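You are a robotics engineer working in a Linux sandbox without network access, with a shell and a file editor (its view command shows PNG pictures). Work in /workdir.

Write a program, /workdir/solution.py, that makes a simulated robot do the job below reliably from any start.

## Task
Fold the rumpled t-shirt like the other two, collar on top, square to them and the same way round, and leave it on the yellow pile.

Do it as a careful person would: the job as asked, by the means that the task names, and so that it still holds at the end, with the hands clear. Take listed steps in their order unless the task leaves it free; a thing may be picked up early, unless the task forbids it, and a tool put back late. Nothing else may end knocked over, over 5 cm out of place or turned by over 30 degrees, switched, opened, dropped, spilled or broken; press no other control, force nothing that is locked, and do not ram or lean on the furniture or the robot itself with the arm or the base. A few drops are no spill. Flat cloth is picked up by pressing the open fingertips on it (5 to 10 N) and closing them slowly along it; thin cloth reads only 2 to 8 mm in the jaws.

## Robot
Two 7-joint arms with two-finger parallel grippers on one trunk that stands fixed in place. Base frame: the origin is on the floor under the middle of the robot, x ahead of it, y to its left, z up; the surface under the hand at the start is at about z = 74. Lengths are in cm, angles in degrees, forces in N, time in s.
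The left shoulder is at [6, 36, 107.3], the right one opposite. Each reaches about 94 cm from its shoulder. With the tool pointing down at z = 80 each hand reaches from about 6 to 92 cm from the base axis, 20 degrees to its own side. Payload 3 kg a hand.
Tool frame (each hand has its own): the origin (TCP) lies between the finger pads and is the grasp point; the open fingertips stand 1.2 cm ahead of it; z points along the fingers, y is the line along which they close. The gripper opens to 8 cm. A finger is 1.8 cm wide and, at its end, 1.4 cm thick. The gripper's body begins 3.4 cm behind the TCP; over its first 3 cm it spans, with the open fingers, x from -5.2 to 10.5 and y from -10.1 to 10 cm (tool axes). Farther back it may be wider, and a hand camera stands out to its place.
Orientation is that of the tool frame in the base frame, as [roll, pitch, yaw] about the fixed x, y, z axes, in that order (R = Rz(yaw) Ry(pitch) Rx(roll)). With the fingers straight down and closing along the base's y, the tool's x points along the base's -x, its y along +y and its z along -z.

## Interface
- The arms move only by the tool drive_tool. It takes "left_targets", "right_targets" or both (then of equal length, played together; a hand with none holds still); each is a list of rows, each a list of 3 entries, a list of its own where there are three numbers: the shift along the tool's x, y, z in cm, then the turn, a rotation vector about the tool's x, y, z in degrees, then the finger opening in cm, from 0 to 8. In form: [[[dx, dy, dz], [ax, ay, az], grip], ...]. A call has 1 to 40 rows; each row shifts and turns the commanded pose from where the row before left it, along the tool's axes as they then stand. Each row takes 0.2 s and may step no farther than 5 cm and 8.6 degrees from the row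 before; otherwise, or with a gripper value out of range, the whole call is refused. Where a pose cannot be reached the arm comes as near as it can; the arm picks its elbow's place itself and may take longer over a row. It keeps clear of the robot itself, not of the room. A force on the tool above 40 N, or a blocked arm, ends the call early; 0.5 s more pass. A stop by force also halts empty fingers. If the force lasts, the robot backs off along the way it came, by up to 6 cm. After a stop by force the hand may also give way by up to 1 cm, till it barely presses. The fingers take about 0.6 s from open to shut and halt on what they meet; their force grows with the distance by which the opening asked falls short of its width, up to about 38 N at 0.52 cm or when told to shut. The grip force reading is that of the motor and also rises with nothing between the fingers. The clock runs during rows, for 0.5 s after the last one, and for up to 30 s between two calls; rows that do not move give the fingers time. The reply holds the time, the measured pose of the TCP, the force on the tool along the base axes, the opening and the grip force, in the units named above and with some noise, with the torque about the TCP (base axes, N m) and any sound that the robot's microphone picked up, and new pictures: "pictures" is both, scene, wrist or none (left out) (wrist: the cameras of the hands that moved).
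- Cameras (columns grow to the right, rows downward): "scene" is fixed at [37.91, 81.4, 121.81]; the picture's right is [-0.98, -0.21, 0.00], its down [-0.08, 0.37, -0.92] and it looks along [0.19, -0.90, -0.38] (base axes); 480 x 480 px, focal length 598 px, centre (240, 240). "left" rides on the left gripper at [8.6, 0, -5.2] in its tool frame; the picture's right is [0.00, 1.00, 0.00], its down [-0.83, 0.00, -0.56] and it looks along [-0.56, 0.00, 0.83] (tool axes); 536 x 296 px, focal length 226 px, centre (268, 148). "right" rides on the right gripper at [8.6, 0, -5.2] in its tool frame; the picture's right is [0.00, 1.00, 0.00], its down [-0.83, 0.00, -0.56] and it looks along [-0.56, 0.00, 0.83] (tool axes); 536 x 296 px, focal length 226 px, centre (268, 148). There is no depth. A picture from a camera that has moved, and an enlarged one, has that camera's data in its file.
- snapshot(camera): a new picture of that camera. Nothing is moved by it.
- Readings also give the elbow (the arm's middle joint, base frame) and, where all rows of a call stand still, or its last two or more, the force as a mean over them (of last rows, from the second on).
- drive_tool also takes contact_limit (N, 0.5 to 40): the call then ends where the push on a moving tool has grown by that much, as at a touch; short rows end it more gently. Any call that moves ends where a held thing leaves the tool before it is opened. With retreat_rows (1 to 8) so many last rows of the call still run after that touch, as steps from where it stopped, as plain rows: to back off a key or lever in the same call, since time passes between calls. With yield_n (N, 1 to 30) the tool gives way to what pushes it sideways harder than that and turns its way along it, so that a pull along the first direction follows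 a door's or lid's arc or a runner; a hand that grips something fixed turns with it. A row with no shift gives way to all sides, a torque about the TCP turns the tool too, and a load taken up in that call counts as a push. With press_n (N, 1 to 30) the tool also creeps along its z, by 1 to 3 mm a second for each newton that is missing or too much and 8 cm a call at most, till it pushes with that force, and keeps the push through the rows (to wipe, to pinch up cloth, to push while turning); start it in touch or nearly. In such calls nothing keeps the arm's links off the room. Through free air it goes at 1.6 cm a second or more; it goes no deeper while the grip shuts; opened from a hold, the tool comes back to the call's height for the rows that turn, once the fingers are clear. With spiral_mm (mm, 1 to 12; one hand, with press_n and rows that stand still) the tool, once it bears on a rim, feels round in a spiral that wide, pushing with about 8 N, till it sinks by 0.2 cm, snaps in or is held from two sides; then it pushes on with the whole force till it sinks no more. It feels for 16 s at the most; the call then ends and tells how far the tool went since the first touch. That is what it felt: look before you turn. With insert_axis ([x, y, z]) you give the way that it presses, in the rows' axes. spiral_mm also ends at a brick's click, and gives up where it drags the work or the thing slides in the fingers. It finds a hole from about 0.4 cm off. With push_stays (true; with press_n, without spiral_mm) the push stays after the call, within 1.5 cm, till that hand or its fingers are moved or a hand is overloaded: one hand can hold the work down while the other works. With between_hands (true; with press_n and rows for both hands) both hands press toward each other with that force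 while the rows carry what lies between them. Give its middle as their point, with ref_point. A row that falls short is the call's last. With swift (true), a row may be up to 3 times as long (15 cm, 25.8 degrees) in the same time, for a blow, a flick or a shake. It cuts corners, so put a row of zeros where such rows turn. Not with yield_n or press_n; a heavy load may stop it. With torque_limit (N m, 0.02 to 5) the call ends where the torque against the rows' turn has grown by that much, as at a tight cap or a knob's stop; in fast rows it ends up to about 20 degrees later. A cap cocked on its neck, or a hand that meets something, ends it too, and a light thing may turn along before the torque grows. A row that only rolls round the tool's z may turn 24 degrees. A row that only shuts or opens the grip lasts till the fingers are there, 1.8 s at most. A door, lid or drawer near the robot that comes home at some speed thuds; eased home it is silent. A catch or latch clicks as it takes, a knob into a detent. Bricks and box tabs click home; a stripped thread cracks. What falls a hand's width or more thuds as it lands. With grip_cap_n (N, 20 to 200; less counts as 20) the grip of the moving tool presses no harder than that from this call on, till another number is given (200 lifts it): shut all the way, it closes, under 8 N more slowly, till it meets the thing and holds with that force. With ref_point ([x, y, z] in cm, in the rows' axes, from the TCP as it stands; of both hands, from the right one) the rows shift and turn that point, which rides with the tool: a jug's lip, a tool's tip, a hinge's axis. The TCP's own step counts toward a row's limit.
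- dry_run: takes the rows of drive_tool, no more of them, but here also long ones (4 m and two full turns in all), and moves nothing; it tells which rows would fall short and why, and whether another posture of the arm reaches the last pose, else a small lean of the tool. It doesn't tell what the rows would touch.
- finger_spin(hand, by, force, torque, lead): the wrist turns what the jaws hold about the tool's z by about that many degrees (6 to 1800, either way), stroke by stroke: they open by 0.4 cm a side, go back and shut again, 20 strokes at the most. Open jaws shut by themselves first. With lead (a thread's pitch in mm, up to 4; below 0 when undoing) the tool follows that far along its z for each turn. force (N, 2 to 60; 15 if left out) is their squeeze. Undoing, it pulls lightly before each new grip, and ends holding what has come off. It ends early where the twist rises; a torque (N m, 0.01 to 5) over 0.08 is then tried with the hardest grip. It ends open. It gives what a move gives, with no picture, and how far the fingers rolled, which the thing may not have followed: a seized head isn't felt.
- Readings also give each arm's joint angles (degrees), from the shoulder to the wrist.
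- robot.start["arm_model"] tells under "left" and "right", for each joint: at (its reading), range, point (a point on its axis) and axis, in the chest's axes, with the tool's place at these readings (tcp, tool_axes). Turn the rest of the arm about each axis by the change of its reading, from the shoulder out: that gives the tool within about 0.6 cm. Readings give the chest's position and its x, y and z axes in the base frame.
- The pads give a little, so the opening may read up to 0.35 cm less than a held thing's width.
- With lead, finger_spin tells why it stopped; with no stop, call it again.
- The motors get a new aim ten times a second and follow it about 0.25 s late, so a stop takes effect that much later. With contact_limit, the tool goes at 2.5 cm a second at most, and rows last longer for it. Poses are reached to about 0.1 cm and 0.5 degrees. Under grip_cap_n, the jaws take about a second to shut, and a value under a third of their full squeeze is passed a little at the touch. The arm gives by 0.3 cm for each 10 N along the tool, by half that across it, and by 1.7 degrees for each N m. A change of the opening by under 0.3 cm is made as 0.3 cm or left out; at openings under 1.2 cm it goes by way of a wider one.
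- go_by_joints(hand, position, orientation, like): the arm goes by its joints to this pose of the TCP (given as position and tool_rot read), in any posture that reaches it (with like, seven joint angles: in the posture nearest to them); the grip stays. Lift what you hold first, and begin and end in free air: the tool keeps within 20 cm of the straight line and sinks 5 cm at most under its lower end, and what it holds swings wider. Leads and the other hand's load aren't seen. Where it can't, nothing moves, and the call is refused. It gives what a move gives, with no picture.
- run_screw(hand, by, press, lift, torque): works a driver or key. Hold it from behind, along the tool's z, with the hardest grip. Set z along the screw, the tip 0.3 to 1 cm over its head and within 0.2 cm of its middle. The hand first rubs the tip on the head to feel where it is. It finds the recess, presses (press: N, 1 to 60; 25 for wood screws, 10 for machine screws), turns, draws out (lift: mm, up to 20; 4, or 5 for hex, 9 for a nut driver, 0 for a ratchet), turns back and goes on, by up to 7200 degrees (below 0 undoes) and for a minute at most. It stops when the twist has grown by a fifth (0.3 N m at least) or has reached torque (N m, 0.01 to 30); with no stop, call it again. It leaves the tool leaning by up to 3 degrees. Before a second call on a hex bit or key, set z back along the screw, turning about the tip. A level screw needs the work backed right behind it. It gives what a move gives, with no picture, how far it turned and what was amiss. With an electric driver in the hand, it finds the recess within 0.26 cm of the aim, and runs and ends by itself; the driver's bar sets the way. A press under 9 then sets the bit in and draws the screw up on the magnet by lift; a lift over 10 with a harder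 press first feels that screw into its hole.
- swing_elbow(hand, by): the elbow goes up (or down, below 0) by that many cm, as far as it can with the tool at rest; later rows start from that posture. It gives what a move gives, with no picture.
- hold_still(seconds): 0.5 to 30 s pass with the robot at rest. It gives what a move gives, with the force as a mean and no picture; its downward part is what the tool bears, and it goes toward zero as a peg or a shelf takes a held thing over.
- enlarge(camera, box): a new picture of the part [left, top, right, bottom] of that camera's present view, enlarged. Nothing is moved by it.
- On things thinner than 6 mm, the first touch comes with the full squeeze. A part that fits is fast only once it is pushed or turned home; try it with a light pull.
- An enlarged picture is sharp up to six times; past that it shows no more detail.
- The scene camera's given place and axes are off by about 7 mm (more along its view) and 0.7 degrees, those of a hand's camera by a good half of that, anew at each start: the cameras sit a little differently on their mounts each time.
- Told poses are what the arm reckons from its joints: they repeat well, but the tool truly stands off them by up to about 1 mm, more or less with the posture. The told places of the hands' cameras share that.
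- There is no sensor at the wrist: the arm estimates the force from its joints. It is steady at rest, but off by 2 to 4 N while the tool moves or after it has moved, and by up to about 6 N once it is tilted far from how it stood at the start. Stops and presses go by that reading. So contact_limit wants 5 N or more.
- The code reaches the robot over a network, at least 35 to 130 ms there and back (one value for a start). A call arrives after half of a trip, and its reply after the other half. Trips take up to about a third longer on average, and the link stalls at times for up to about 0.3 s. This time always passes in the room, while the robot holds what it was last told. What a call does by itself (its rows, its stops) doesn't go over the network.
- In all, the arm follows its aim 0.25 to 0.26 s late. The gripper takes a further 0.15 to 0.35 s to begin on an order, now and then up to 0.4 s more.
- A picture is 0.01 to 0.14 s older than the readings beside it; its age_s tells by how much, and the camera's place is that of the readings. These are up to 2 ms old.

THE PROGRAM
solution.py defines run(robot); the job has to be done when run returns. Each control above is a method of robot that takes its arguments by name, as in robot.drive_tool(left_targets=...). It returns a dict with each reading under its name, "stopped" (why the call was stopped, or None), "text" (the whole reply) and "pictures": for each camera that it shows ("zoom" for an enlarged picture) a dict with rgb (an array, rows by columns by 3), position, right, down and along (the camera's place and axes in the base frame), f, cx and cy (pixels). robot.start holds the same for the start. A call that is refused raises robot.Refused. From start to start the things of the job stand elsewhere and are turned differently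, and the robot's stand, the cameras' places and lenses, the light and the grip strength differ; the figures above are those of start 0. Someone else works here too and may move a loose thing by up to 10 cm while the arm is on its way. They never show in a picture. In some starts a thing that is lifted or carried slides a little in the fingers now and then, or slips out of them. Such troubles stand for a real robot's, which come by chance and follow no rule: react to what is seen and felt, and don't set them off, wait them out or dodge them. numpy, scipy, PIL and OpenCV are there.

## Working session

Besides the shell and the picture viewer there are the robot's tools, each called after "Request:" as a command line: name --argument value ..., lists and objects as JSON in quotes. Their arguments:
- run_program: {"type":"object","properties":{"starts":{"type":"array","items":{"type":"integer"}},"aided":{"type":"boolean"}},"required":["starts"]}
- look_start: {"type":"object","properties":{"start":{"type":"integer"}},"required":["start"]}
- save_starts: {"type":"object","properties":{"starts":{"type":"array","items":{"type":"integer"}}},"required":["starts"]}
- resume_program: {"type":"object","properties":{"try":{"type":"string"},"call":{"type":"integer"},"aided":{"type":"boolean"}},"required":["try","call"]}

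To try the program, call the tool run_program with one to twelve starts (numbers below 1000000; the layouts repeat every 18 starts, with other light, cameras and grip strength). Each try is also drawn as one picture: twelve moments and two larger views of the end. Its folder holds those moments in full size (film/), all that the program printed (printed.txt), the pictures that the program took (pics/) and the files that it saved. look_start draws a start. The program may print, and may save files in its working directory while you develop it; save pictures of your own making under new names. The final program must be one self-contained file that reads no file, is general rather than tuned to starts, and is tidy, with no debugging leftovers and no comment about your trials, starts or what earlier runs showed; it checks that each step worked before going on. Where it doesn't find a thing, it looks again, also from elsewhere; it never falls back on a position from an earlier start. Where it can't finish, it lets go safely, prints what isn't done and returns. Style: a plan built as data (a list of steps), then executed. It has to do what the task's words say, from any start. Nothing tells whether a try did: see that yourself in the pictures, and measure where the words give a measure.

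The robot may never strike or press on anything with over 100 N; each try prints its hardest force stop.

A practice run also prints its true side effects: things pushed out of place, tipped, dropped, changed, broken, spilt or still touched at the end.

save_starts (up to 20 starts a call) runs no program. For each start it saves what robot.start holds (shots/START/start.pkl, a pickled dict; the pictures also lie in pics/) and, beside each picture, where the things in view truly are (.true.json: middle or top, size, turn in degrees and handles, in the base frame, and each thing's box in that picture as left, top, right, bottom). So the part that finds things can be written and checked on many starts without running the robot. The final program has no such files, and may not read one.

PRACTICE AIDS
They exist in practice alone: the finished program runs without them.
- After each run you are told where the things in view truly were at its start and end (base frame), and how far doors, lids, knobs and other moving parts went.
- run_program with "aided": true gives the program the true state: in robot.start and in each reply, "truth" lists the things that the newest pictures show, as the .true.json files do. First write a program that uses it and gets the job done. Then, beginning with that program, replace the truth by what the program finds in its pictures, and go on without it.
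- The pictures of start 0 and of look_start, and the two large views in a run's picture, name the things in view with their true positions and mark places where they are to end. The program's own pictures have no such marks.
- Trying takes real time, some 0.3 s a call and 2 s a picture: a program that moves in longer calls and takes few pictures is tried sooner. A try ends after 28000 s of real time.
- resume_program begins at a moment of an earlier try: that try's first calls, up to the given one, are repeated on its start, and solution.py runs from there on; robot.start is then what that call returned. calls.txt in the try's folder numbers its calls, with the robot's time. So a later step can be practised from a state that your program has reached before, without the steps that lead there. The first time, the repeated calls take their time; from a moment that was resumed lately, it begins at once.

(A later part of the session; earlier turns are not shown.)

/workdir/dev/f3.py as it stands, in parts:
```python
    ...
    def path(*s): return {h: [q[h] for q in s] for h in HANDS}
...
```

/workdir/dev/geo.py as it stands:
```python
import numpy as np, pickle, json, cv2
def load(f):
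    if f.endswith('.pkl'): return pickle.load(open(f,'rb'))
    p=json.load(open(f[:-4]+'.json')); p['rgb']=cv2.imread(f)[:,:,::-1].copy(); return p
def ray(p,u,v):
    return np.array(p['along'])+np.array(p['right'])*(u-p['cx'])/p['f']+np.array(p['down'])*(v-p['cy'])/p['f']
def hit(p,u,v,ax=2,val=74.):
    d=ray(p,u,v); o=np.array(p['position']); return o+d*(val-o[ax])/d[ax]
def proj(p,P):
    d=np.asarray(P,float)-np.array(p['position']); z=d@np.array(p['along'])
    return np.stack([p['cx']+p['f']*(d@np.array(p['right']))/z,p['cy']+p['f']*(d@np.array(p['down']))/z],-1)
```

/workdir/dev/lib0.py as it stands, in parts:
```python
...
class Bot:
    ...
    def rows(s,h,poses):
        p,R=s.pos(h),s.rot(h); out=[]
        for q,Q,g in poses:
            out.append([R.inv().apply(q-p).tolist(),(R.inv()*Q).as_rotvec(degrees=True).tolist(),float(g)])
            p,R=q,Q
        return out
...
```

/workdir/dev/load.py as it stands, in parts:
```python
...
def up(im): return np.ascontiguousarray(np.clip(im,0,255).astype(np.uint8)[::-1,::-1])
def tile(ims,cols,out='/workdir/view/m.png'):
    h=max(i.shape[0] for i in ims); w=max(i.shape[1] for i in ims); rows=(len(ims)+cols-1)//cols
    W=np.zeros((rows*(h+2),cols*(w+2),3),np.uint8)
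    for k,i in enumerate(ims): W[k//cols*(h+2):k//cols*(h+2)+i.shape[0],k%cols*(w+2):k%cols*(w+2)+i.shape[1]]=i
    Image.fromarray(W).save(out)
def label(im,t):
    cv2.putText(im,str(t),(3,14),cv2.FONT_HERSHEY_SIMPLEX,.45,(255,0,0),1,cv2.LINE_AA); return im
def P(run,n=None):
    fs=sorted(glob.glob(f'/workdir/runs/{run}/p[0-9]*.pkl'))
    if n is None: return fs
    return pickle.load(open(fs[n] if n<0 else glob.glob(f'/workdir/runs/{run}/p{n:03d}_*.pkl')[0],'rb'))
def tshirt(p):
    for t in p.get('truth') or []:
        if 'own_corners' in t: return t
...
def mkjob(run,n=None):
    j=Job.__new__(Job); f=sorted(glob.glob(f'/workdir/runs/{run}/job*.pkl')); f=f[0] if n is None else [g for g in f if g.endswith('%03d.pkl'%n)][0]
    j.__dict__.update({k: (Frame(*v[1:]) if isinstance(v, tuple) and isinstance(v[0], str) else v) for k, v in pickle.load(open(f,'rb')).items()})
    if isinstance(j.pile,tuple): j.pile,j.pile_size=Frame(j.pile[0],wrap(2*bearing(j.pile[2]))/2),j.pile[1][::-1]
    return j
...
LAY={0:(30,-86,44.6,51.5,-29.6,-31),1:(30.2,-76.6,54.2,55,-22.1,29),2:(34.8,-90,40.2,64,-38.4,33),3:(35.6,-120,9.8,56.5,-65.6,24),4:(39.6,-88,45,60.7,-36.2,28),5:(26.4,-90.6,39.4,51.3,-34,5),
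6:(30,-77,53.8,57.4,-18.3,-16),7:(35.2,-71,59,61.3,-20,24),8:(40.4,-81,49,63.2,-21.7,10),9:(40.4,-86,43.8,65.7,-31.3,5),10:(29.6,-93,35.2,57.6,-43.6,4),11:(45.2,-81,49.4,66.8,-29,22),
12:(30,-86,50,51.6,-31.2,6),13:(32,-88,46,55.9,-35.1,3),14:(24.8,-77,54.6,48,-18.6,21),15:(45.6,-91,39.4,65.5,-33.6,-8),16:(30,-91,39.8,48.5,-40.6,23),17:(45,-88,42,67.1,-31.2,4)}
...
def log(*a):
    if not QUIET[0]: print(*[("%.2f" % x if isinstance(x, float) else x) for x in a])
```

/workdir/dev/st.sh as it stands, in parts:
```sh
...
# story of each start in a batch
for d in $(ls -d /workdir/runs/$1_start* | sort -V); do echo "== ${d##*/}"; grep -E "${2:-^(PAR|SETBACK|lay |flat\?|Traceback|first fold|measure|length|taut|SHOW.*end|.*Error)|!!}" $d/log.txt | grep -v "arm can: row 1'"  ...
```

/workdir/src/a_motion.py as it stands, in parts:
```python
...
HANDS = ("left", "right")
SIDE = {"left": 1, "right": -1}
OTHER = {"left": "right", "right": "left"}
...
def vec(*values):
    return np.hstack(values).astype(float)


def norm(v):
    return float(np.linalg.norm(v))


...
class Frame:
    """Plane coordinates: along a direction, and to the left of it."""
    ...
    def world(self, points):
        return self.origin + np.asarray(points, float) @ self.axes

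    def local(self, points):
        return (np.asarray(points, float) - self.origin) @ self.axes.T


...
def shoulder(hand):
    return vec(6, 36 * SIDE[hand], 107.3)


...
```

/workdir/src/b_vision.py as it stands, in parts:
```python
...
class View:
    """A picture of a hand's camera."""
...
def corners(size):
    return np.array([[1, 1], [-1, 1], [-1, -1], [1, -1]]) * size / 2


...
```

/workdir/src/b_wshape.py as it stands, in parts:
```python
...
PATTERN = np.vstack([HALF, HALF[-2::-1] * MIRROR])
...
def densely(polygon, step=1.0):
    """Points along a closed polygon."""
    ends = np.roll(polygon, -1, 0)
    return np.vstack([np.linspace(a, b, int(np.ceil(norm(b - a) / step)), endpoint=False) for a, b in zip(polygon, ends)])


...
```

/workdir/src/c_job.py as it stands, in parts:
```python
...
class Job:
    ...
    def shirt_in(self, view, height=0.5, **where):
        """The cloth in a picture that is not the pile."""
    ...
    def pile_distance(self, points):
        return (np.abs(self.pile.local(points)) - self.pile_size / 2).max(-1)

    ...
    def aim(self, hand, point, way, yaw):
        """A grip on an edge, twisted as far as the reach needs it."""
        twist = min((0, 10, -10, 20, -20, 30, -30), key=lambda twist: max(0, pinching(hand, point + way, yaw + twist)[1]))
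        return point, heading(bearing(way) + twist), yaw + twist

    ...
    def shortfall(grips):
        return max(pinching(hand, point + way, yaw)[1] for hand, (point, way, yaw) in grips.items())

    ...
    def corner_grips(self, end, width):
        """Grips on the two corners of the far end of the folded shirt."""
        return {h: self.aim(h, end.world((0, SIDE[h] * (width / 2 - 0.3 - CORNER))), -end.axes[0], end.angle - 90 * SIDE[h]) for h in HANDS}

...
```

```bash
cd /workdir && sed -n '/STEP fold one side/,/SETBACK/p' runs/037_start165/log.txt | head -14 | cut -c1-220; grep -E "^ *(9[5-9]|100)\b" runs/037_start165/calls.txt | cut -c1-200; echo; sed -n '/#60/,/#84/p' runs/037_start122/log.txt | grep -v TRUE | cut -c1-260 | head -30;  grep -A1 "^lay \[" runs/037_start125/log.txt | head -5 | cut -c1-400; grep "^lay \[" runs/037_start147/log.txt runs/037_start123/log.txt | cut -c1-420
```

```text
STEP fold one side in #86 154.30
fold side 1 [ 73.6 -33.7] [ 43.1 -39.7]
   TRUE #89 [[74.7, -1.4, 75.8], [74.7, -32.8, 74.8], [40.0, -36.8, 74.7], [40.4, 2.7, 76.8]] neck [33.4, -17.9, 72.1] open 0.93 top 76.80
PEEK #89 left
edge shift [array([0.1, 0.2])] short -0.46
   touch #91 t 161.90 l [42.87, -38.92, 75.89] Fz1.3 w4.0 g0.1 r [57.1, -74.71, 92.08] Fz-1.6 w4.0 g0.1
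   hold #92 t 164.40 l [43.56, -36.94, 77.04] Fz-0.5 w0.13 g33.8 r [57.1, -74.71, 92.09] Fz-1.5 w4.0 g0.1
   TRUE #95 [[74.6, -1.7, 75.8], [74.5, -33.0, 74.8], [41.6, -30.5, 78.6], [40.4, 2.7, 76.8]] neck [33.4, -17.9, 72.1] open 0.89 top 80.40
PEEK #95 right
edge shift [array([-0.8,  0.7])] short -11.76
   touch #97 t 172.70 l [43.93, -26.85, 80.89] Fz-1.6 w0.13 g32.6 r [72.88, -32.44, 75.47] Fz-0.1 w4.0 g0.0
   hold #98 t 175.10 l [43.96, -26.85, 80.88] Fz-1.3 w0.13 g32.7 r [72.82, -30.4, 76.62] Fz-2.8 w0.34 g10.6
   !! #99 ['stopped in row 3 (left hand): the force on the tool passed its limit at 40 N (the readings are from after the stop); the commanded pose is now the measured one']
SETBACK #99 Setback('a move did not arrive: stopped in row 3 (left hand): the force on the tool passed its limit at 40 N (the readings are from after the stop); the commanded pose is now the measured one')
95 169.7 s snapshot
96 171.2 s drive_tool
97 172.7 s drive_tool
98 175.1 s drive_tool
99 176.2 s drive_tool
100 177.0 s drive_tool

lay [ 0. -1.] {'left': array([ 30.8, -22.3]), 'right': array([  2. , -14.7])} {'left': array([63.5, 24.5]), 'right': array([55.4, -4.2])} {'left': -120.50498571826765, 'right': 59.49501428173238} turn -15.72 to [37.8 -7.2] 0
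   touch #37 t 61.30 l [63.09, 23.96, 75.59] Fz2.0 w3.61 g0.3 r [55.32, -4.22, 75.6] Fz1.7 w3.58 g0.0
--
lay [-1.  0.] {'left': array([  0.8, -11.3]), 'right': array([ 0.4, 12.8])} {'left': array([77.3, -6.9]), 'right': array([53.3, -9.1])} {'left': -176.00000000000003, 'right': 3.999999999999995} turn -84.86 to [40.9  4.1] 0
   !! #47 ['right hand out of reach, approached as far as the arm can: row 8 (row 8: the arm would meet the other arm; short by 1.2 cm and 0.0 degrees)']
runs/037_start147/log.txt:lay [1. 0.] {'left': array([37.9, 11.8]), 'right': array([ 30.8, -22.3])} {'left': array([62.3,  0.7]), 'right': array([ 47.3, -30.8])} {'left': -127.10513963667145, 'right': 52.89486036332857} turn -25.34 to [ 40.2 -15.8] 0
runs/037_start147/log.txt:lay [ 0. -1.] {'left': array([  2. , -14.7]), 'right': array([ 26.2, -19.8])} {'left': array([ 44.7, -32. ]), 'right': array([ 69.1, -36. ])} {'left': 2.4828234415389243, 'right': -177.51717655846107} turn 80.58 to [27.8  4.7] 0
runs/037_start147/log.txt:lay [-1.  0.] {'left': array([ 1.6, 10.6]), 'right': array([  1. , -14.4])} {'left': array([43.8, -7.1]), 'right': array([ 43.2, -32.1])} {'left': -90.00000000000001, 'right': 90.0} turn -1.37 to [53.2  2.7] -90
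runs/037_start147/log.txt:lay [1. 0.] {'left': array([ 36.2, -15.2]), 'right': array([36.2, 15.2])} {'left': array([66.9, -2.2]), 'right': array([36.7, -5.6])} {'left': -173.46164750384534, 'right': 6.538352496154676} turn -83.46 to [ 40.2 -15.8] 0
runs/037_start147/log.txt:lay [-1.  0.] {'left': array([ 1.2, 14.5]), 'right': array([  1. , -13.9])} {'left': array([41.4, -1.5]), 'right': array([ 42.2, -29.8])} {'left': -88.00000000000001, 'right': 92.0} turn 1.66 to [ 32.9 -15.8] 0
runs/037_start123/log.txt:lay [1. 0.] {'left': array([39.7, -7. ]), 'right': array([30.8, 22.3])} {'left': array([67.3, 21.8]), 'right': array([53.3, -5.4])} {'left': -134.06785561242876, 'right': 45.93214438757125} turn -27.17 to [50.6  4.1] 0
runs/037_start123/log.txt:lay [-1.  0.] {'left': array([ 3. , 13.2]), 'right': array([  0.6, -12.9])} {'left': array([57. , 15.9]), 'right': array([52.8, -9.9])} {'left': -94.00000000000003, 'right': 85.99999999999999} turn -9.23 to [41.3  4.1] 0
runs/037_start123/log.txt:lay [0. 1.] {'left': array([33.8, 18.5]), 'right': array([ 2. , 14.7])} {'left': array([ 48.8, -12.8]), 'right': array([ 80.8, -11.2])} {'left': -4.001460203784226, 'right': 175.99853979621577} turn 92.81 to [38.2 -7.2] 0
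runs/037_start123/log.txt:lay [-1.  0.] {'left': array([ 1.2, 12.5]), 'right': array([  1.1, -12.1])} {'left': array([53.5, -7.3]), 'right': array([78.1, -5.7])} {'left': 3.999999999999995, 'right': -176.00000000000003} turn 93.85 to [41.3  4.1] 0
```

```bash
cd /workdir && ls runs/037_start165 | grep -v pkl; ls runs/037_start165/film; python3 - <<'E'
exec(open('/workdir/dev/load.py').read())
p=P('037_start165',95); print(p['state']); print(tshirt(P('037_start165',209)))
for r,ns in (('037_start129',None),('037_start147',None),('037_start165',None)):
    L=open(f'/workdir/runs/{r}/log.txt').read()
    for m in re.finditer(r'fold side 1 .*?PEEK #(\d+) right',L,re.S):
        s=P(r,int(m[1]))['state']; print(r,m[1],*[(k,s[k]) for k in s if k.endswith(('position','elbow','angles','force')) and 'finger' not in k],sep='\n   ')
E
```

```text
calls.txt
film
film.png
log.txt
pics
printed.txt
solution.py
00_0s.png
01_24s.png
02_42s.png
03_68s.png
04_91s.png
05_118s.png
06_144s.png
07_185s.png
08_231s.png
09_286s.png
10_337s.png
11_398s.png
{'clock': 169.6, 'left_position': [43.94, -26.85, 80.9], 'left_tool_rot': [-147.9, 0.0, -179.4], 'left_force': [0.4, -0.7, -1.2], 'left_moment': [-0.09, 0.12, -0.05], 'left_grip_width': 0.11, 'left_finger_force': 31.7, 'left_joint angles': [30.3, 52.1, 29.5, 100.6, -7.0, 7.2, 51.9], 'left_elbow': [29.29, 17.7, 121.11], 'right_position': [73.62, -33.29, 77.75], 'right_tool_rot': [-179.8, -0.3, 0.9], 'right_force': [-0.1, 2.0, 0.7], 'right_moment': [-0.23, -0.02, 0.23], 'right_grip_width': 4.0, 'right_finger_force': 0.0, 'right_joint angles': [-5.0, 46.3, 8.0, 95.5, -9.0, 38.5, -173.3], 'right_elbow': [34.5, -37.3, 123.2], "left joints allow a turn about the tool's z of": [300.0, -110.0], "right joints allow a turn about the tool's z of": [320.0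, -60.0], 'left_mean force': [0.29, -1.72, -3.09], 'right_mean force': [-0.38, 1.9, -1.26], 'left hand out of reach, approached as far as the arm can': 'row 1', 'right hand out of reach, approached as far as the arm can': 'row 1'}
{'name': 'yellow t-shirt', 'centre': [45.2, -47.4, 79.7], 'corners': [[32.5, -44.6, 80.4], [42.7, -59.8, 79.9], [60.7, -47.6, 78.2], [50.7, -33.1, 78.4]], 'top_z': 82.1, 'own_corners': [[47.3, -36.4, 79.1], [54.2, -49.9, 78.9], [53.3, -47.6, 78.2], [50.3, -46.8, 78.2]], 'lies_open': 0.32, 'neck': [56.4, -39.9, 78.2]}
037_start129
   82
   ('left_position', [41.2, -24.87, 79.03])
   ('left_force', [-2.5, -1.2, 3.0])
   ('left_joint angles', [32.7, 49.9, 27.3, 107.6, -1.4, 1.0, 49.5])
   ('left_elbow', [28.3, 17.19, 122.1])
   ('right_position', [73.07, -31.09, 77.69])
   ('right_force', [1.0, 0.6, 0.0])
   ('right_joint angles', [-8.9, 46.8, 14.5, 96.1, -16.9, 39.3, -167.1])
   ('right_elbow', [34.5, -38.4, 123.1])
   ('left_mean force', [-0.72, -1.81, 1.58])
   ('right_mean force', [0.95, -0.14, 0.6])
037_start147
   131
   ('left_position', [39.01, -25.9, 78.65])
   ('left_force', [0.3, -4.5, -0.9])
   ('left_joint angles', [35.6, 50.0, 26.9, 108.0, 2.7, -0.4, 47.7])
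   ('left_elbow', [27.41, 16.11, 121.99])
   ('right_position', [74.05, -32.47, 77.76])
   ('right_force', [0.1, -0.8, 0.2])
   ('right_joint angles', [13.0, 47.5, -11.2, 93.7, 12.9, 40.2, -185.8])
   ('right_elbow', [34.39, -31.1, 122.73])
   ('left_mean force', [1.27, -2.03, -0.96])
   ('right_mean force', [0.26, -0.96, -0.75])
037_start165
   95
   ('left_position', [43.94, -26.85, 80.9])
   ('left_force', [0.4, -0.7, -1.2])
   ('left_joint angles', [30.3, 52.1, 29.5, 100.6, -7.0, 7.2, 51.9])
   ('left_elbow', [29.29, 17.7, 121.11])
   ('right_position', [73.62, -33.29, 77.75])
   ('right_force', [-0.1, 2.0, 0.7])
   ('right_joint angles', [-5.0, 46.3, 8.0, 95.5, -9.0, 38.5, -173.3])
   ('right_elbow', [34.5, -37.3, 123.2])
   ('left_mean force', [0.29, -1.72, -3.09])
   ('right_mean force', [-0.38, 1.9, -1.26])
037_start165
   130
   ('left_position', [39.3, -26.98, 79.87])
   ('left_force', [-1.1, -3.4, -1.7])
   ('left_joint angles', [32.1, 51.1, 29.6, 105.5, -9.7, 3.6, 54.2])
   ('left_elbow', [28.5, 17.1, 121.61])
   ('right_position', [72.89, -33.94, 77.68])
   ('right_force', [2.4, 3.0, -1.0])
   ('right_joint angles', [2.8, 45.0, -1.1, 97.5, 1.4, 37.4, -176.7])
   ('right_elbow', [34.1, -34.8, 123.79])
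   ('left_mean force', [0.1, -3.63, -0.42])
   ('right_mean force', [0.71, 3.95, 0.36])
```

```bash
cd /workdir && cat > /tmp/a.py <<'E'
exec(open('/workdir/dev/load.py').read()); QUIET[0]=1
array=np.array; rows=[]
def seg(p,a,b):
    t=np.clip((p-a)@(b-a)/((b-a)@(b-a)),0,1); return norm(p-a-t*(b-a))
for d in sorted(glob.glob('/workdir/runs/0[23][0-9]*')):
    try: L=open(d+'/log.txt').read()
    except: continue
    for m in re.finditer(r"^lay \[.*?\] \{.*?\} (\{.*?\}) (\{.*?\}) turn (\S+)(.*?)(touch|SETBACK)",L,re.S|re.M):
        try: pl=eval(m[1]); t=float(m[3])
        except Exception as e: continue
        if abs(t)<45: continue
        far='left' if t<0 else 'right'; near=OTHER[far]
        row=(round(seg(pl[near],shoulder(far)[:2],pl[far]),1),round(norm(pl[near]-pl[far]),1),round(t),pl[near].round(),pl[far].round(),'MEET' if 'other arm' in m[4] else '',m[5],os.path.basename(d))
        if not rows or rows[-1][-1]!=row[-1] or abs(rows[-1][2]-row[2])>2: rows.append(row)
for r in sorted(rows,key=lambda r:r[0]): print(*r)
E
python3 /tmp/a.py
```

```text
0.5 27.9 89 [ 40. -38.] [ 67. -38.]  touch 037_start165
0.6 29.8 -99 [46. 28.] [75. 23.]  touch 028_start8
0.8 27.6 91 [ 40. -37.] [ 67. -36.]  touch 037_start129
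4.0 24.7 81 [ 45. -32.] [ 69. -36.] MEET SETBACK 037_start147
5.1 29.7 100 [ 52. -14.] [82. -9.] MEET touch 035_start71
7.1 29.8 -75 [38. 30.] [67. 37.]  touch 023_start14
7.1 29.8 75 [ 41. -30.] [ 70. -37.]  touch 026_start3
7.9 22.7 -109 [ 50. -10.] [ 72. -18.] MEET SETBACK 034_start48
8.2 29.8 -75 [41. 27.] [70. 35.]  touch 025_start0
8.5 29.8 -75 [46. 26.] [74. 34.]  touch 026_start8
8.6 32.0 93 [ 49. -13.] [ 81. -11.] MEET touch 037_start123
9.2 26.0 92 [51. -7.] [77. -6.] MEET touch 035_start71
9.4 29.8 -75 [45. 24.] [74. 32.]  touch 024_start8
9.9 26.1 92 [46. -7.] [72. -6.] MEET touch 036_start85
10.7 26.9 92 [45. -6.] [72. -5.]  touch 036_start85
11.6 29.8 -75 [51. 18.] [79. 26.]  touch 026_start15
12.1 32.0 83 [ 40. -14.] [ 72. -18.]  touch 027_start16
12.4 32.0 -77 [45. 17.] [76. 24.]  touch 036_start85
13.3 24.7 83 [43. -4.] [67. -7.] MEET touch 027_start14
13.4 29.8 -75 [40. 15.] [69. 23.]  touch 024_start2
13.6 29.8 75 [ 41. -14.] [ 70. -22.]  touch 026_start10
14.1 35.8 96 [43.  1.] [79.  4.]  touch 034_start44
14.3 28.2 -90 [50. -6.] [78. -6.] MEET touch 026_start15
14.3 24.1 -85 [53. -9.] [77. -7.] MEET SETBACK 037_start125
14.6 24.1 -86 [38. -3.] [62. -1.]  touch 035_start60
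14.7 28.2 -90 [44. -5.] [72. -5.]  touch 024_start8
14.7 28.2 -90 [44. -5.] [72. -5.]  touch 026_start8
14.7 27.3 -92 [38. -4.] [66. -5.]  touch 028_start0
15.2 27.0 -65 [48. 14.] [73. 26.]  touch 035_start71
15.5 28.2 90 [40.  5.] [68.  5.]  touch 026_start3
15.6 28.2 -90 [34. -1.] [62. -1.]  touch 023_start14
15.7 28.2 -90 [39. -5.] [67. -5.]  touch 024_start2
16.6 30.4 90 [33.  1.] [63.  1.] MEET touch 023_start1
16.6 28.2 -90 [34. -5.] [62. -5.]  touch 025_start0
17.3 30.4 90 [33.  4.] [64.  4.]  touch 025_start6
17.4 24.8 61 [58. -4.] [ 79. -16.]  touch 032_start15
18.0 29.8 75 [38. -4.] [ 67. -11.]  touch 023_start1
18.4 28.2 90 [34. 12.] [62. 12.]  touch 026_start10
18.4 29.8 -81 [35. -1.] [65.  4.]  touch 028_start14
18.5 29.8 -77 [44. -3.] [74.  4.]  touch 037_start165
18.6 29.9 -76 [46. -2.] [75.  5.]  touch 036_start111
18.9 30.4 -83 [37. -6.] [67. -2.]  touch 037_start147
19.0 29.8 75 [41.  1.] [70. -7.]  touch 025_start6
19.2 22.4 73 [30. 12.] [51.  5.]  touch 027_start14
19.3 39.0 90 [30.  0.] [69.  1.]  touch 028_start5
19.4 32.0 -77 [43. -2.] [74.  5.]  touch 037_start129
19.5 32.0 -83 [34. -3.] [65.  1.]  touch 037_start122
19.7 27.4 89 [37. 22.] [64. 21.]  touch 032_start5
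20.4 32.0 -84 [ 40. -11.] [72. -8.]  touch 032_start5
21.4 26.3 63 [43.  7.] [67. -5.]  touch 032_start1
23.8 38.9 88 [28.  9.] [67.  8.]  touch 037_start122
31.9 37.0 64 [27. 16.] [61.  0.]  touch 028_start14
```

```bash
cd /workdir && cat > /tmp/a.py <<'E'
exec(open('/workdir/dev/load.py').read()); QUIET[0]=1
rows=[]
for d in sorted(glob.glob('/workdir/runs/03[3-9]*')):
    try: L=open(d+'/log.txt').read()
    except: continue
    for m in re.finditer(r"^lay \[-1.*? to \[(.*?)\] 0\n(?:(?!^lay ).)*?(?=^lay |^STEP|^SETBACK)",L,re.S|re.M):
        T=m[0]; o=[float(x) for x in m[1].split()]
        nxt=L[m.end():m.end()+14]
        fl=re.findall(r'flat\? (.*)',T); rd=re.findall(r'tips (\[.*?\]).*neck \[array\((.*?)\)',T); up=re.findall(r' up (\S+)',T)
        rows.append((o[0],o[1],os.path.basename(d)[1:].replace('_start','/'),'L%d'%(int(d.split('start')[1])%18),'OK' if 'STEP fold' in nxt else '--',up[-1:] ,fl[-1:],rd[-1:]))
for r in sorted(rows): print(*r)
E
python3 /tmp/a.py | tr -d "'" | cut -c1-150
```

```text
Traceback (most recent call last):
  File "/tmp/a.py", line 7, in <module>
    T=m[0]; o=[float(x) for x in m[1].split()]
               ~~~~~^^^
ValueError: could not convert string to float: '-4.3]'
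```

```bash
cd /workdir && sed -i 's/\^lay \\\[-1.\*? to \\\[(.\*?)\\\] 0/^lay \\[-1[^\\n]*? to \\[([^\\]]*)\\] 0/' /tmp/a.py && python3 /tmp/a.py | tr -d "'" | cut -c1-150
```

```text
26.3 15.4 37/122 L14 -- [] [] []
26.3 15.4 37/122 L14 -- [False] [[100. 100.   0.] [50.8 20. ]] []
26.3 15.4 37/122 L14 -- [False] [[100. 100. 100.] [22.6 13.3]] [([-4.1 -4.1], [41.4, -1.1])]
26.3 15.4 37/122 L14 -- [False] [[100. 100. 100.] [31.8 16.8]] [([ 0.1 -5.9], [43.1, -3.5])]
26.3 16.5 34/50 L14 -- [False] [[100.  100.   72.7] [41.1 11.2]] []
26.3 16.5 34/50 L14 -- [False] [[100. 100.  50.] [17.8 32.1]] []
26.3 16.5 34/50 L14 -- [False] [[100. 100. 100.] [14.2 41.2]] [([2.  1.4], [42.4, -2.2])]
26.3 16.5 34/50 L14 -- [False] [[100. 100. 100.] [18.2 21.4]] [([ 3.1 -3. ], [41.1,  0.2])]
26.3 16.7 35/68 L14 -- [False] [[100.  100.   65.4] [21.4 19. ]] []
28.1 15.3 35/60 L6 OK [False] [[100. 100. 100.] [23.  26.5]] [([ 4.  -4.7], [40.9, -1.1])]
30.3 4.0 34/41 L5 OK [False] [[100. 100. 100.] [28.5 64.3]] [([ 1.6 -6.8], [41.8, -0.7])]
31.7 -0.1 37/118 L10 OK [False] [[ 97.1 100.  100. ] [58.7 62.1]] [([ 3.9 -5.3], [42.7, -0.3])]
32.1 -0.1 34/46 L10 OK [False] [[100. 100. 100.] [25.7 50.7]] [([ 4.2 -5.5], [42.8,  0.2])]
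32.1 0.1 36/82 L10 -- [False] [[100.   76.2 100. ] [46.  17.6]] []
32.1 0.1 36/82 L10 OK [False] [[100.   88.1 100. ] [51.3 22.4]] [([ 3.3 -6.3], [41.2,  0.3])]
32.1 0.1 36/88 L16 OK [False] [[ 97.1  97.6 100. ] [12.1 11.6]] [([ 3.4 -6.3], [42.4, -0.4])]
32.1 0.4 35/64 L10 -- [False] [[100.   97.6   0. ] [54.7 33.8]] []
32.1 0.4 35/64 L10 -- [False] [[100. 100.   0.] [55.7 69.9]] []
32.1 0.4 35/64 L10 -- [False] [[94.1 85.7 65.4] [28.6 38.1]] []
32.1 0.4 35/64 L10 OK [False] [[ 91.2  97.6 100. ] [27.  43.2]] [([ 5.6 -4.6], [42.5,  0.7])]
32.1 13.0 35/54 L0 -- [False] [[ 58.8  78.6 100. ] [47.8 45.1]] []
32.1 13.0 35/54 L0 OK [False] [[100. 100. 100.] [57.7 14.6]] [([ 4.7 -4.9], [42.5, -0.1])]
32.3 -16.0 37/165 L3 OK [False] [[100.   90.5 100. ] [75.6 25.7]] [([ 7.4 -2.5], [41.8, -0.5])]
32.3 -16.0 37/165 L3 OK [False] [[100.   95.2 100. ] [43.  24.5]] [([ 6.6 -3.9], [41.4, -0.3])]
32.7 12.4 34/36 L0 OK [False] [[ 97.1 100.  100. ] [27.5 50.8]] [([ 2.5 -6.9], [42.1,  0.3])]
32.7 12.5 35/55 L1 OK [False] [[100. 100. 100.] [59.4 81.2]] [([ 2.8 -7.2], [41.7,  0. ])]
32.9 -15.8 37/147 L3 OK [False] [[100.   83.3 100. ] [38.  64.6]] [([ 6.7 -3.9], [42.1, -0.3])]
32.9 -14.9 34/39 L3 OK [False] [[100. 100. 100.] [25.2 37.3]] [([ 5.2 -5. ], [41.8,  0.5])]
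33.3 -15.4 36/111 L3 OK [False] [[100. 100. 100.] [76.4  6.9]] [([ 5.5 -4.4], [43. ,  0.2])]
33.3 -15.1 37/129 L3 OK [False] [[100. 100. 100.] [32.7 19.4]] [([ 6.7 -3.3], [41., -0.])]
34.9 11.7 35/61 L7 OK [False] [[100. 100. 100.] [69.6 26.9]] [([ 4.4 -6. ], [41.5, -0.2])]
35.7 11.8 34/43 L7 OK [False] [[100. 100. 100.] [52.6 22.1]] [([ 2.9 -6. ], [43.7,  0.3])]
36.5 6.6 36/84 L12 OK [False] [[100.   92.9 100. ] [43.2 23.7]] [([ 3.3 -6.5], [42.4, -0.4])]
36.5 11.7 34/44 L8 OK [False] [[100. 100. 100.] [62.9 30.2]] [([4.8 4.3], [40.1, -0.5])]
36.9 -0.3 36/74 L2 OK [False] [[100. 100. 100.] [ 5.6 37.3]] [([ 3.1 -6.2], [42. , -0.5])]
36.9 0.2 35/56 L2 OK [False] [[ 97.1  88.1 100. ] [64.7 19.6]] [([ 4.7 -4.6], [43. ,  0.2])]
36.9 7.2 37/120 L12 -- [False] [[  0.   92.9 100. ] [66.1 66.7]] []
36.9 7.2 37/120 L12 -- [False] [[100.   90.5  66.7] [22.6 63.3]] []
36.9 7.2 37/120 L12 OK [False] [[100.   95.2 100. ] [40.7 54.7]] [([ 3.3 -7.1], [42.3, -0.4])]
37.3 0.3 37/128 L2 OK [False] [[100. 100. 100.] [56.5 27.6]] [([ 3.9 -5.4], [42.7, -0.2])]
37.3 6.7 34/48 L12 -- [] [] []
39.1 4.2 36/81 L9 OK [False] [[100. 100. 100.] [35.3 26.4]] [([ 3. -6.], [41.7,  0.5])]
39.7 5.2 37/117 L9 OK [False] [[ 97.1  92.9 100. ] [60.   5.6]] [([ 4.1 -5.8], [39.1, -0.3])]
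39.7 5.7 35/63 L9 OK [False] [[100. 100. 100.] [57.3 73.6]] [([ 3.5 -6.5], [42.5, -0.2])]
40.1 3.3 34/49 L13 OK [False] [[100.   95.2 100. ] [57.6 59. ]] [([ 4.2 -5.3], [42.6, -0.4])]
40.5 4.4 36/105 L15 OK [False] [[100. 100. 100.] [46.8 42.1]] [([  5.4 -12.9], [39.1, -0.8])]
40.7 2.6 36/85 L13 OK [False] [[100.   97.6 100. ] [24.6 16.6]] [([ 4.5 -6.2], [41.1,  0.1])]
40.7 2.6 36/85 L13 OK [False] [[100. 100. 100.] [33.8 16.8]] [([ 6.  -4.7], [41.5,  0.1])]
40.9 3.4 34/51 L15 OK [False] [[ 97.1  97.6 100. ] [19.3 66.5]] [([  3.  -10.1], [40.8, -1.1])]
40.9 3.8 36/89 L17 OK [False] [[ 97.1 100.  100. ] [ 4.9 37.6]] [([ 5.3 -4.6], [40.8, -1.5])]
40.9 3.9 35/71 L17 -- [False] [[ 97.  50. 100.] [50.9  0. ]] []
40.9 3.9 35/71 L17 -- [False] [[ 97.1  59.5 100. ] [14.2  2.4]] []
40.9 3.9 35/71 L17 OK [False] [[100. 100. 100.] [27.6 32.2]] [([4.3 3.4], [39.7, -0.8])]
40.9 3.9 37/143 L17 OK [False] [[100. 100. 100.] [46.8 21. ]] [([  5.3 -12.8], [38.9, -1.2])]
40.9 4.1 37/125 L17 -- [] [] []
40.9 4.1 37/125 L17 -- [] [] []
40.9 4.1 37/125 L17 -- [] [] []
40.9 4.1 37/125 L17 -- [] [] []
40.9 4.1 37/125 L17 -- [] [] []
40.9 4.1 37/125 L17 -- [] [] []
40.9 4.1 37/125 L17 -- [] [] []
40.9 4.1 37/125 L17 -- [] [] []
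40.9 4.1 37/125 L17 -- [] [] []
41.1 2.8 36/87 L15 OK [False] [[ 97.1  88.1 100. ] [53.7 13.3]] [([ 4.5 -8.2], [38. ,  0.5])]
41.3 3.1 37/141 L15 OK [False] [[100. 100. 100.] [29.3 30.3]] [([  3.7 -10.6], [40.9, -0.8])]
41.3 3.8 37/141 L15 OK [False] [[100.   88.1 100. ] [32.2 44.4]] [([  5.3 -12.4], [40.2, -0. ])]
41.3 4.1 35/69 L15 OK [False] [[100. 100. 100.] [30.  24.9]] [([  4.1 -12.3], [40.2, -0.6])]
41.3 4.1 37/123 L15 -- [False] [[ 97.1  78.6 100. ] [50.6  0.8]] []
41.3 4.1 37/123 L15 OK [False] [[ 97.1  81.  100. ] [11.6  5.4]] [([ 3.9 -6. ], [41.2,  1. ])]
41.3 4.2 34/47 L11 -- [False] [[100. 100. 100.] [19.5 27.8]] [([ 2.5 -8.1], [40.6,  1.4])]
41.3 4.2 34/47 L11 OK [False] [[100. 100. 100.] [21.7 35.5]] [([3.2 2.8], [39.6, -0.6])]
```

```bash
cd /workdir && cat > /tmp/a.py <<'E'
exec(open('/workdir/dev/load.py').read()); QUIET[0]=1
j=Job.__new__(Job)
for x in (38,41,43,45):
    print(x,[ (y,round(norm(vec(x,y)-shoulder('right')[:2]),1),round(j.shortfall({'right':j.aim('right',vec(x,y),vec(0,-1),0)}),1),j.aim('right',vec(x,y),vec(0,-1),0)[2]) for y in (36,38,40,42)])
for x in (72,74,76):
    for y in (13.5,15.5):
        print(x,y,round(j.shortfall(j.corner_grips(Frame((x+1,y),0),18.4)),1))
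def bench(L,reach=81,clear=4,w=.1,least=0):
    j.near,j.right,j.left=L[:3]; j.pile=Frame(L[3:5],L[5]); j.pile_size=vec(22.2,18.4)
    e=j.pile.world(corners(j.pile_size))[:,1]
    def awk(frame):
        rim = frame.world(densely(PATTERN, 4))
        faults = [0.6 * (j.near + 2 - rim[:, 0].min()), rim[:, 1].max() + 2 - j.left, j.right + 2 - rim[:, 1].min(), clear - j.pile_distance(rim).min(), least-frame.origin[0]]
        faults += [norm(frame.world((u, v * SIDE[h])) - shoulder(h)[:2]) - r for h in HANDS for u, v, r in ((2.5, -7, 80.0), (31, 23, reach))]
        return np.sum(np.maximum(faults, 0) ** 2) + w * norm(frame.origin - vec(74, 0))
    return min((Frame((x, y), 180) for x in np.arange(j.near + 33, j.near + 52) for y in np.arange(max(e.max(),-30),25)), key=awk).origin
for k,L in LAY.items(): print(k,bench(L),bench(L,82,3,least=74))
E
python3 /tmp/a.py | sed 's/np.float64//g'
```

```text
38 [(36, 78.8, -1.0, 0), (38, 80.6, -0.3, 0), (40, 82.5, -0.2, 10), (42, 84.3, -0.1, 20)]
41 [(36, 80.1, -0.2, 0), (38, 81.9, -0.2, 0), (40, 83.7, 0.0, 10), (42, 85.5, 0.3, 30)]
43 [(36, 81.0, -0.2, 0), (38, 82.7, -0.0, 0), (40, 84.5, -0.1, 20), (42, 86.3, 1.0, 30)]
45 [(36, 81.9, -0.1, 0), (38, 83.6, -0.3, 10), (40, 85.4, 0.0, 30), (42, 87.2, 1.8, 30)]
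72 13.5 -0.3
72 15.5 -0.4
74 13.5 -0.2
74 15.5 -0.1
76 13.5 -0.1
76 15.5 -0.0
0 [74. 13.] [74. 11.]
1 [75.2 12.3] [74.2 10.3]
2 [78.8  0.4] [78.8  0.4]
3 [ 75.6 -15. ] [ 75.6 -16. ]
4 [82.6  0.1] [82.6  0.1]
5 [74.4  4.1] [74.4  3.1]
6 [70.  15.6] [73.  15.6]
7 [77.2 11.9] [78.2 11.9]
8 [79.4 11.3] [79.4 11.3]
9 [81.4  3.8] [82.4  2.8]
10 [74.6  0. ] [74.6  0. ]
11 [83.2  3.7] [84.2  2.7]
12 [75.   7.1] [75.   6.1]
13 [76.   2.7] [76.   1.7]
14 [67.8 16. ] [72.8 16. ]
15 [83.6  4.1] [84.6  3.1]
16 [74.   0.2] [74.   0.2]
17 [83.   3.8] [84.   2.8]
```

```bash
cd /workdir && cat > /tmp/a.py <<'E'
exec(open('/workdir/dev/load.py').read()); QUIET[0]=1
F=lambda s: vec([float(x) for x in re.split(r'[ ,]+',s.strip())]); ims=[]
for r in '037_start117 037_start143 036_start87 036_start105 037_start118 037_start120 037_start123 037_start128 037_start165'.split():
    L=open(f'/workdir/runs/{r}/log.txt').read()
    m=re.search(r'STEP lay the shirt.*?STEP check how',L,re.S); T=m[0]
    pl=re.findall(r'^pile \[(.*?)\] (\S+) \[(.*?)\]',L[:m.end()],re.M)[-1]; pile=Frame(F(pl[0]),float(pl[1]))
    H=[(F(a),F(b)) for a,b in re.findall(r'(?:hold|touch) #.* l \[(.*?)\] Fz\S+ w\S+ .* r \[(.*?)\]',T)]
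    n2=int(re.findall(r'SHOW #(\d+) [\d.]+\n',L[:m.start()])[-1]); j=mkjob(r,n2); s=j.shirt_in(View(P(r,n2)),1.5)
    tp=tshirt(P(r,int(re.findall(r'PILE #(\d+)',L[m.end():])[0])))
    pt=[t for t in P(r,int(re.findall(r'PILE #(\d+)',L[:m.end()])[-1]))['truth'] if t['name']=='yellow pile' and 'centre' in t]
    print(r,'size',F(pl[2]),'true pile',pile.local(pt[0]['centre'][:2]) if pt else '', 'held from end',[round(s.points[np.abs(s.points[:,1]-h[1])<.5,0].max()-h[0],1) for h in H[1]],'touch z',H[0][0][2],H[0][1][2],'final',[np.r_[pile.local(h[:2]),h[2]] for h in H[-1]],'corners',[pile.local(c[:2])[0].round(1) for c in tp['corners']])
    n=int(re.search(r'PEEK #(\d+) hang',T)[1]); ims.append(label(np.ascontiguousarray(P(r,n)['rgb']),r))
tile(ims,5)
E
python3 /tmp/a.py | sed 's/np.float64//g; s/array//g'
```

```text
037_start117 size [22.  18.1] true pile [0.5 0.6] held from end [(3.2), (2.8)] touch z 76.31 76.3 final [([-8.5,  7.7, 81.7]), ([-8.5, -7.9, 81.9])] corners [(-11.3), (-10.7), (6.7), (7.6)]
037_start143 size [22.  18.1] true pile [ 0.4 -0.1] held from end [(2.9), (2.9)] touch z 76.37 76.2 final [([-8.4,  7.7, 81.7]), ([-8.3, -7.7, 81.8])] corners [(-10.8), (-11.5), (7.4), (8.8)]
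036_start87 size [22.3 18.6] true pile [1.  0.1] held from end [(2.3), (3.3)] touch z 76.15 76.08 final [([-8.4,  8.3, 81.8]), ([-8.5, -8.2, 81.7])] corners [(-10.8), (3.4), (8.2), (-10.8)]
036_start105 size [22.1 18.4] true pile [ 0.8 -0.3] held from end [(3.8), (4.0)] touch z 76.34 75.99 final [([-8.4,  8. , 81.9]), ([-8.4, -8. , 81.7])] corners [(-10.5), (7.6), (9.7), (-10.5)]
037_start118 size [22.  18.3] true pile [ 0.1 -0.3] held from end [(3.0), (2.9)] touch z 76.34 76.3 final [([-8.5,  7.7, 81.7]), ([-8.4, -8. , 81.7])] corners [(-10.8), (-10.3), (9.8), (8.8)]
037_start120 size [22.1 18.4] true pile [ 0.1 -0.4] held from end [(2.8), (3.2)] touch z 76.25 76.22 final [([-8.4,  7.8, 81.7]), ([-8.5, -8. , 81.8])] corners [(-10.7), (-10.7), (10.9), (10.7)]
037_start123 size [22.4 18.3] true pile [-0.8 -0.2] held from end [(3.0), (3.2)] touch z 76.52 76.26 final [([-8.6,  7.3, 81.8]), ([-8.8, -7.2, 81.8])] corners [(-10.6), (-11.0), (10.9), (8.6)]
037_start128 size [21.7 18.3] true pile [ 0.1 -0.6] held from end [(3.7), (3.8)] touch z 76.21 76.1 final [([-8.3,  8.4, 81.8]), ([-8.3, -8. , 81.8])] corners [(-11.5), (-10.4), (9.0), (9.2)]
037_start165 size [22.4 18.4] true pile [0.  0.7] held from end [(3.7), (3.4)] touch z 76.27 76.15 final [([-8.7,  7.7, 81.8]), ([-8.6, -7.7, 81.9])] corners [(-11.2), (-10.0), (11.7), (10.3)]
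```

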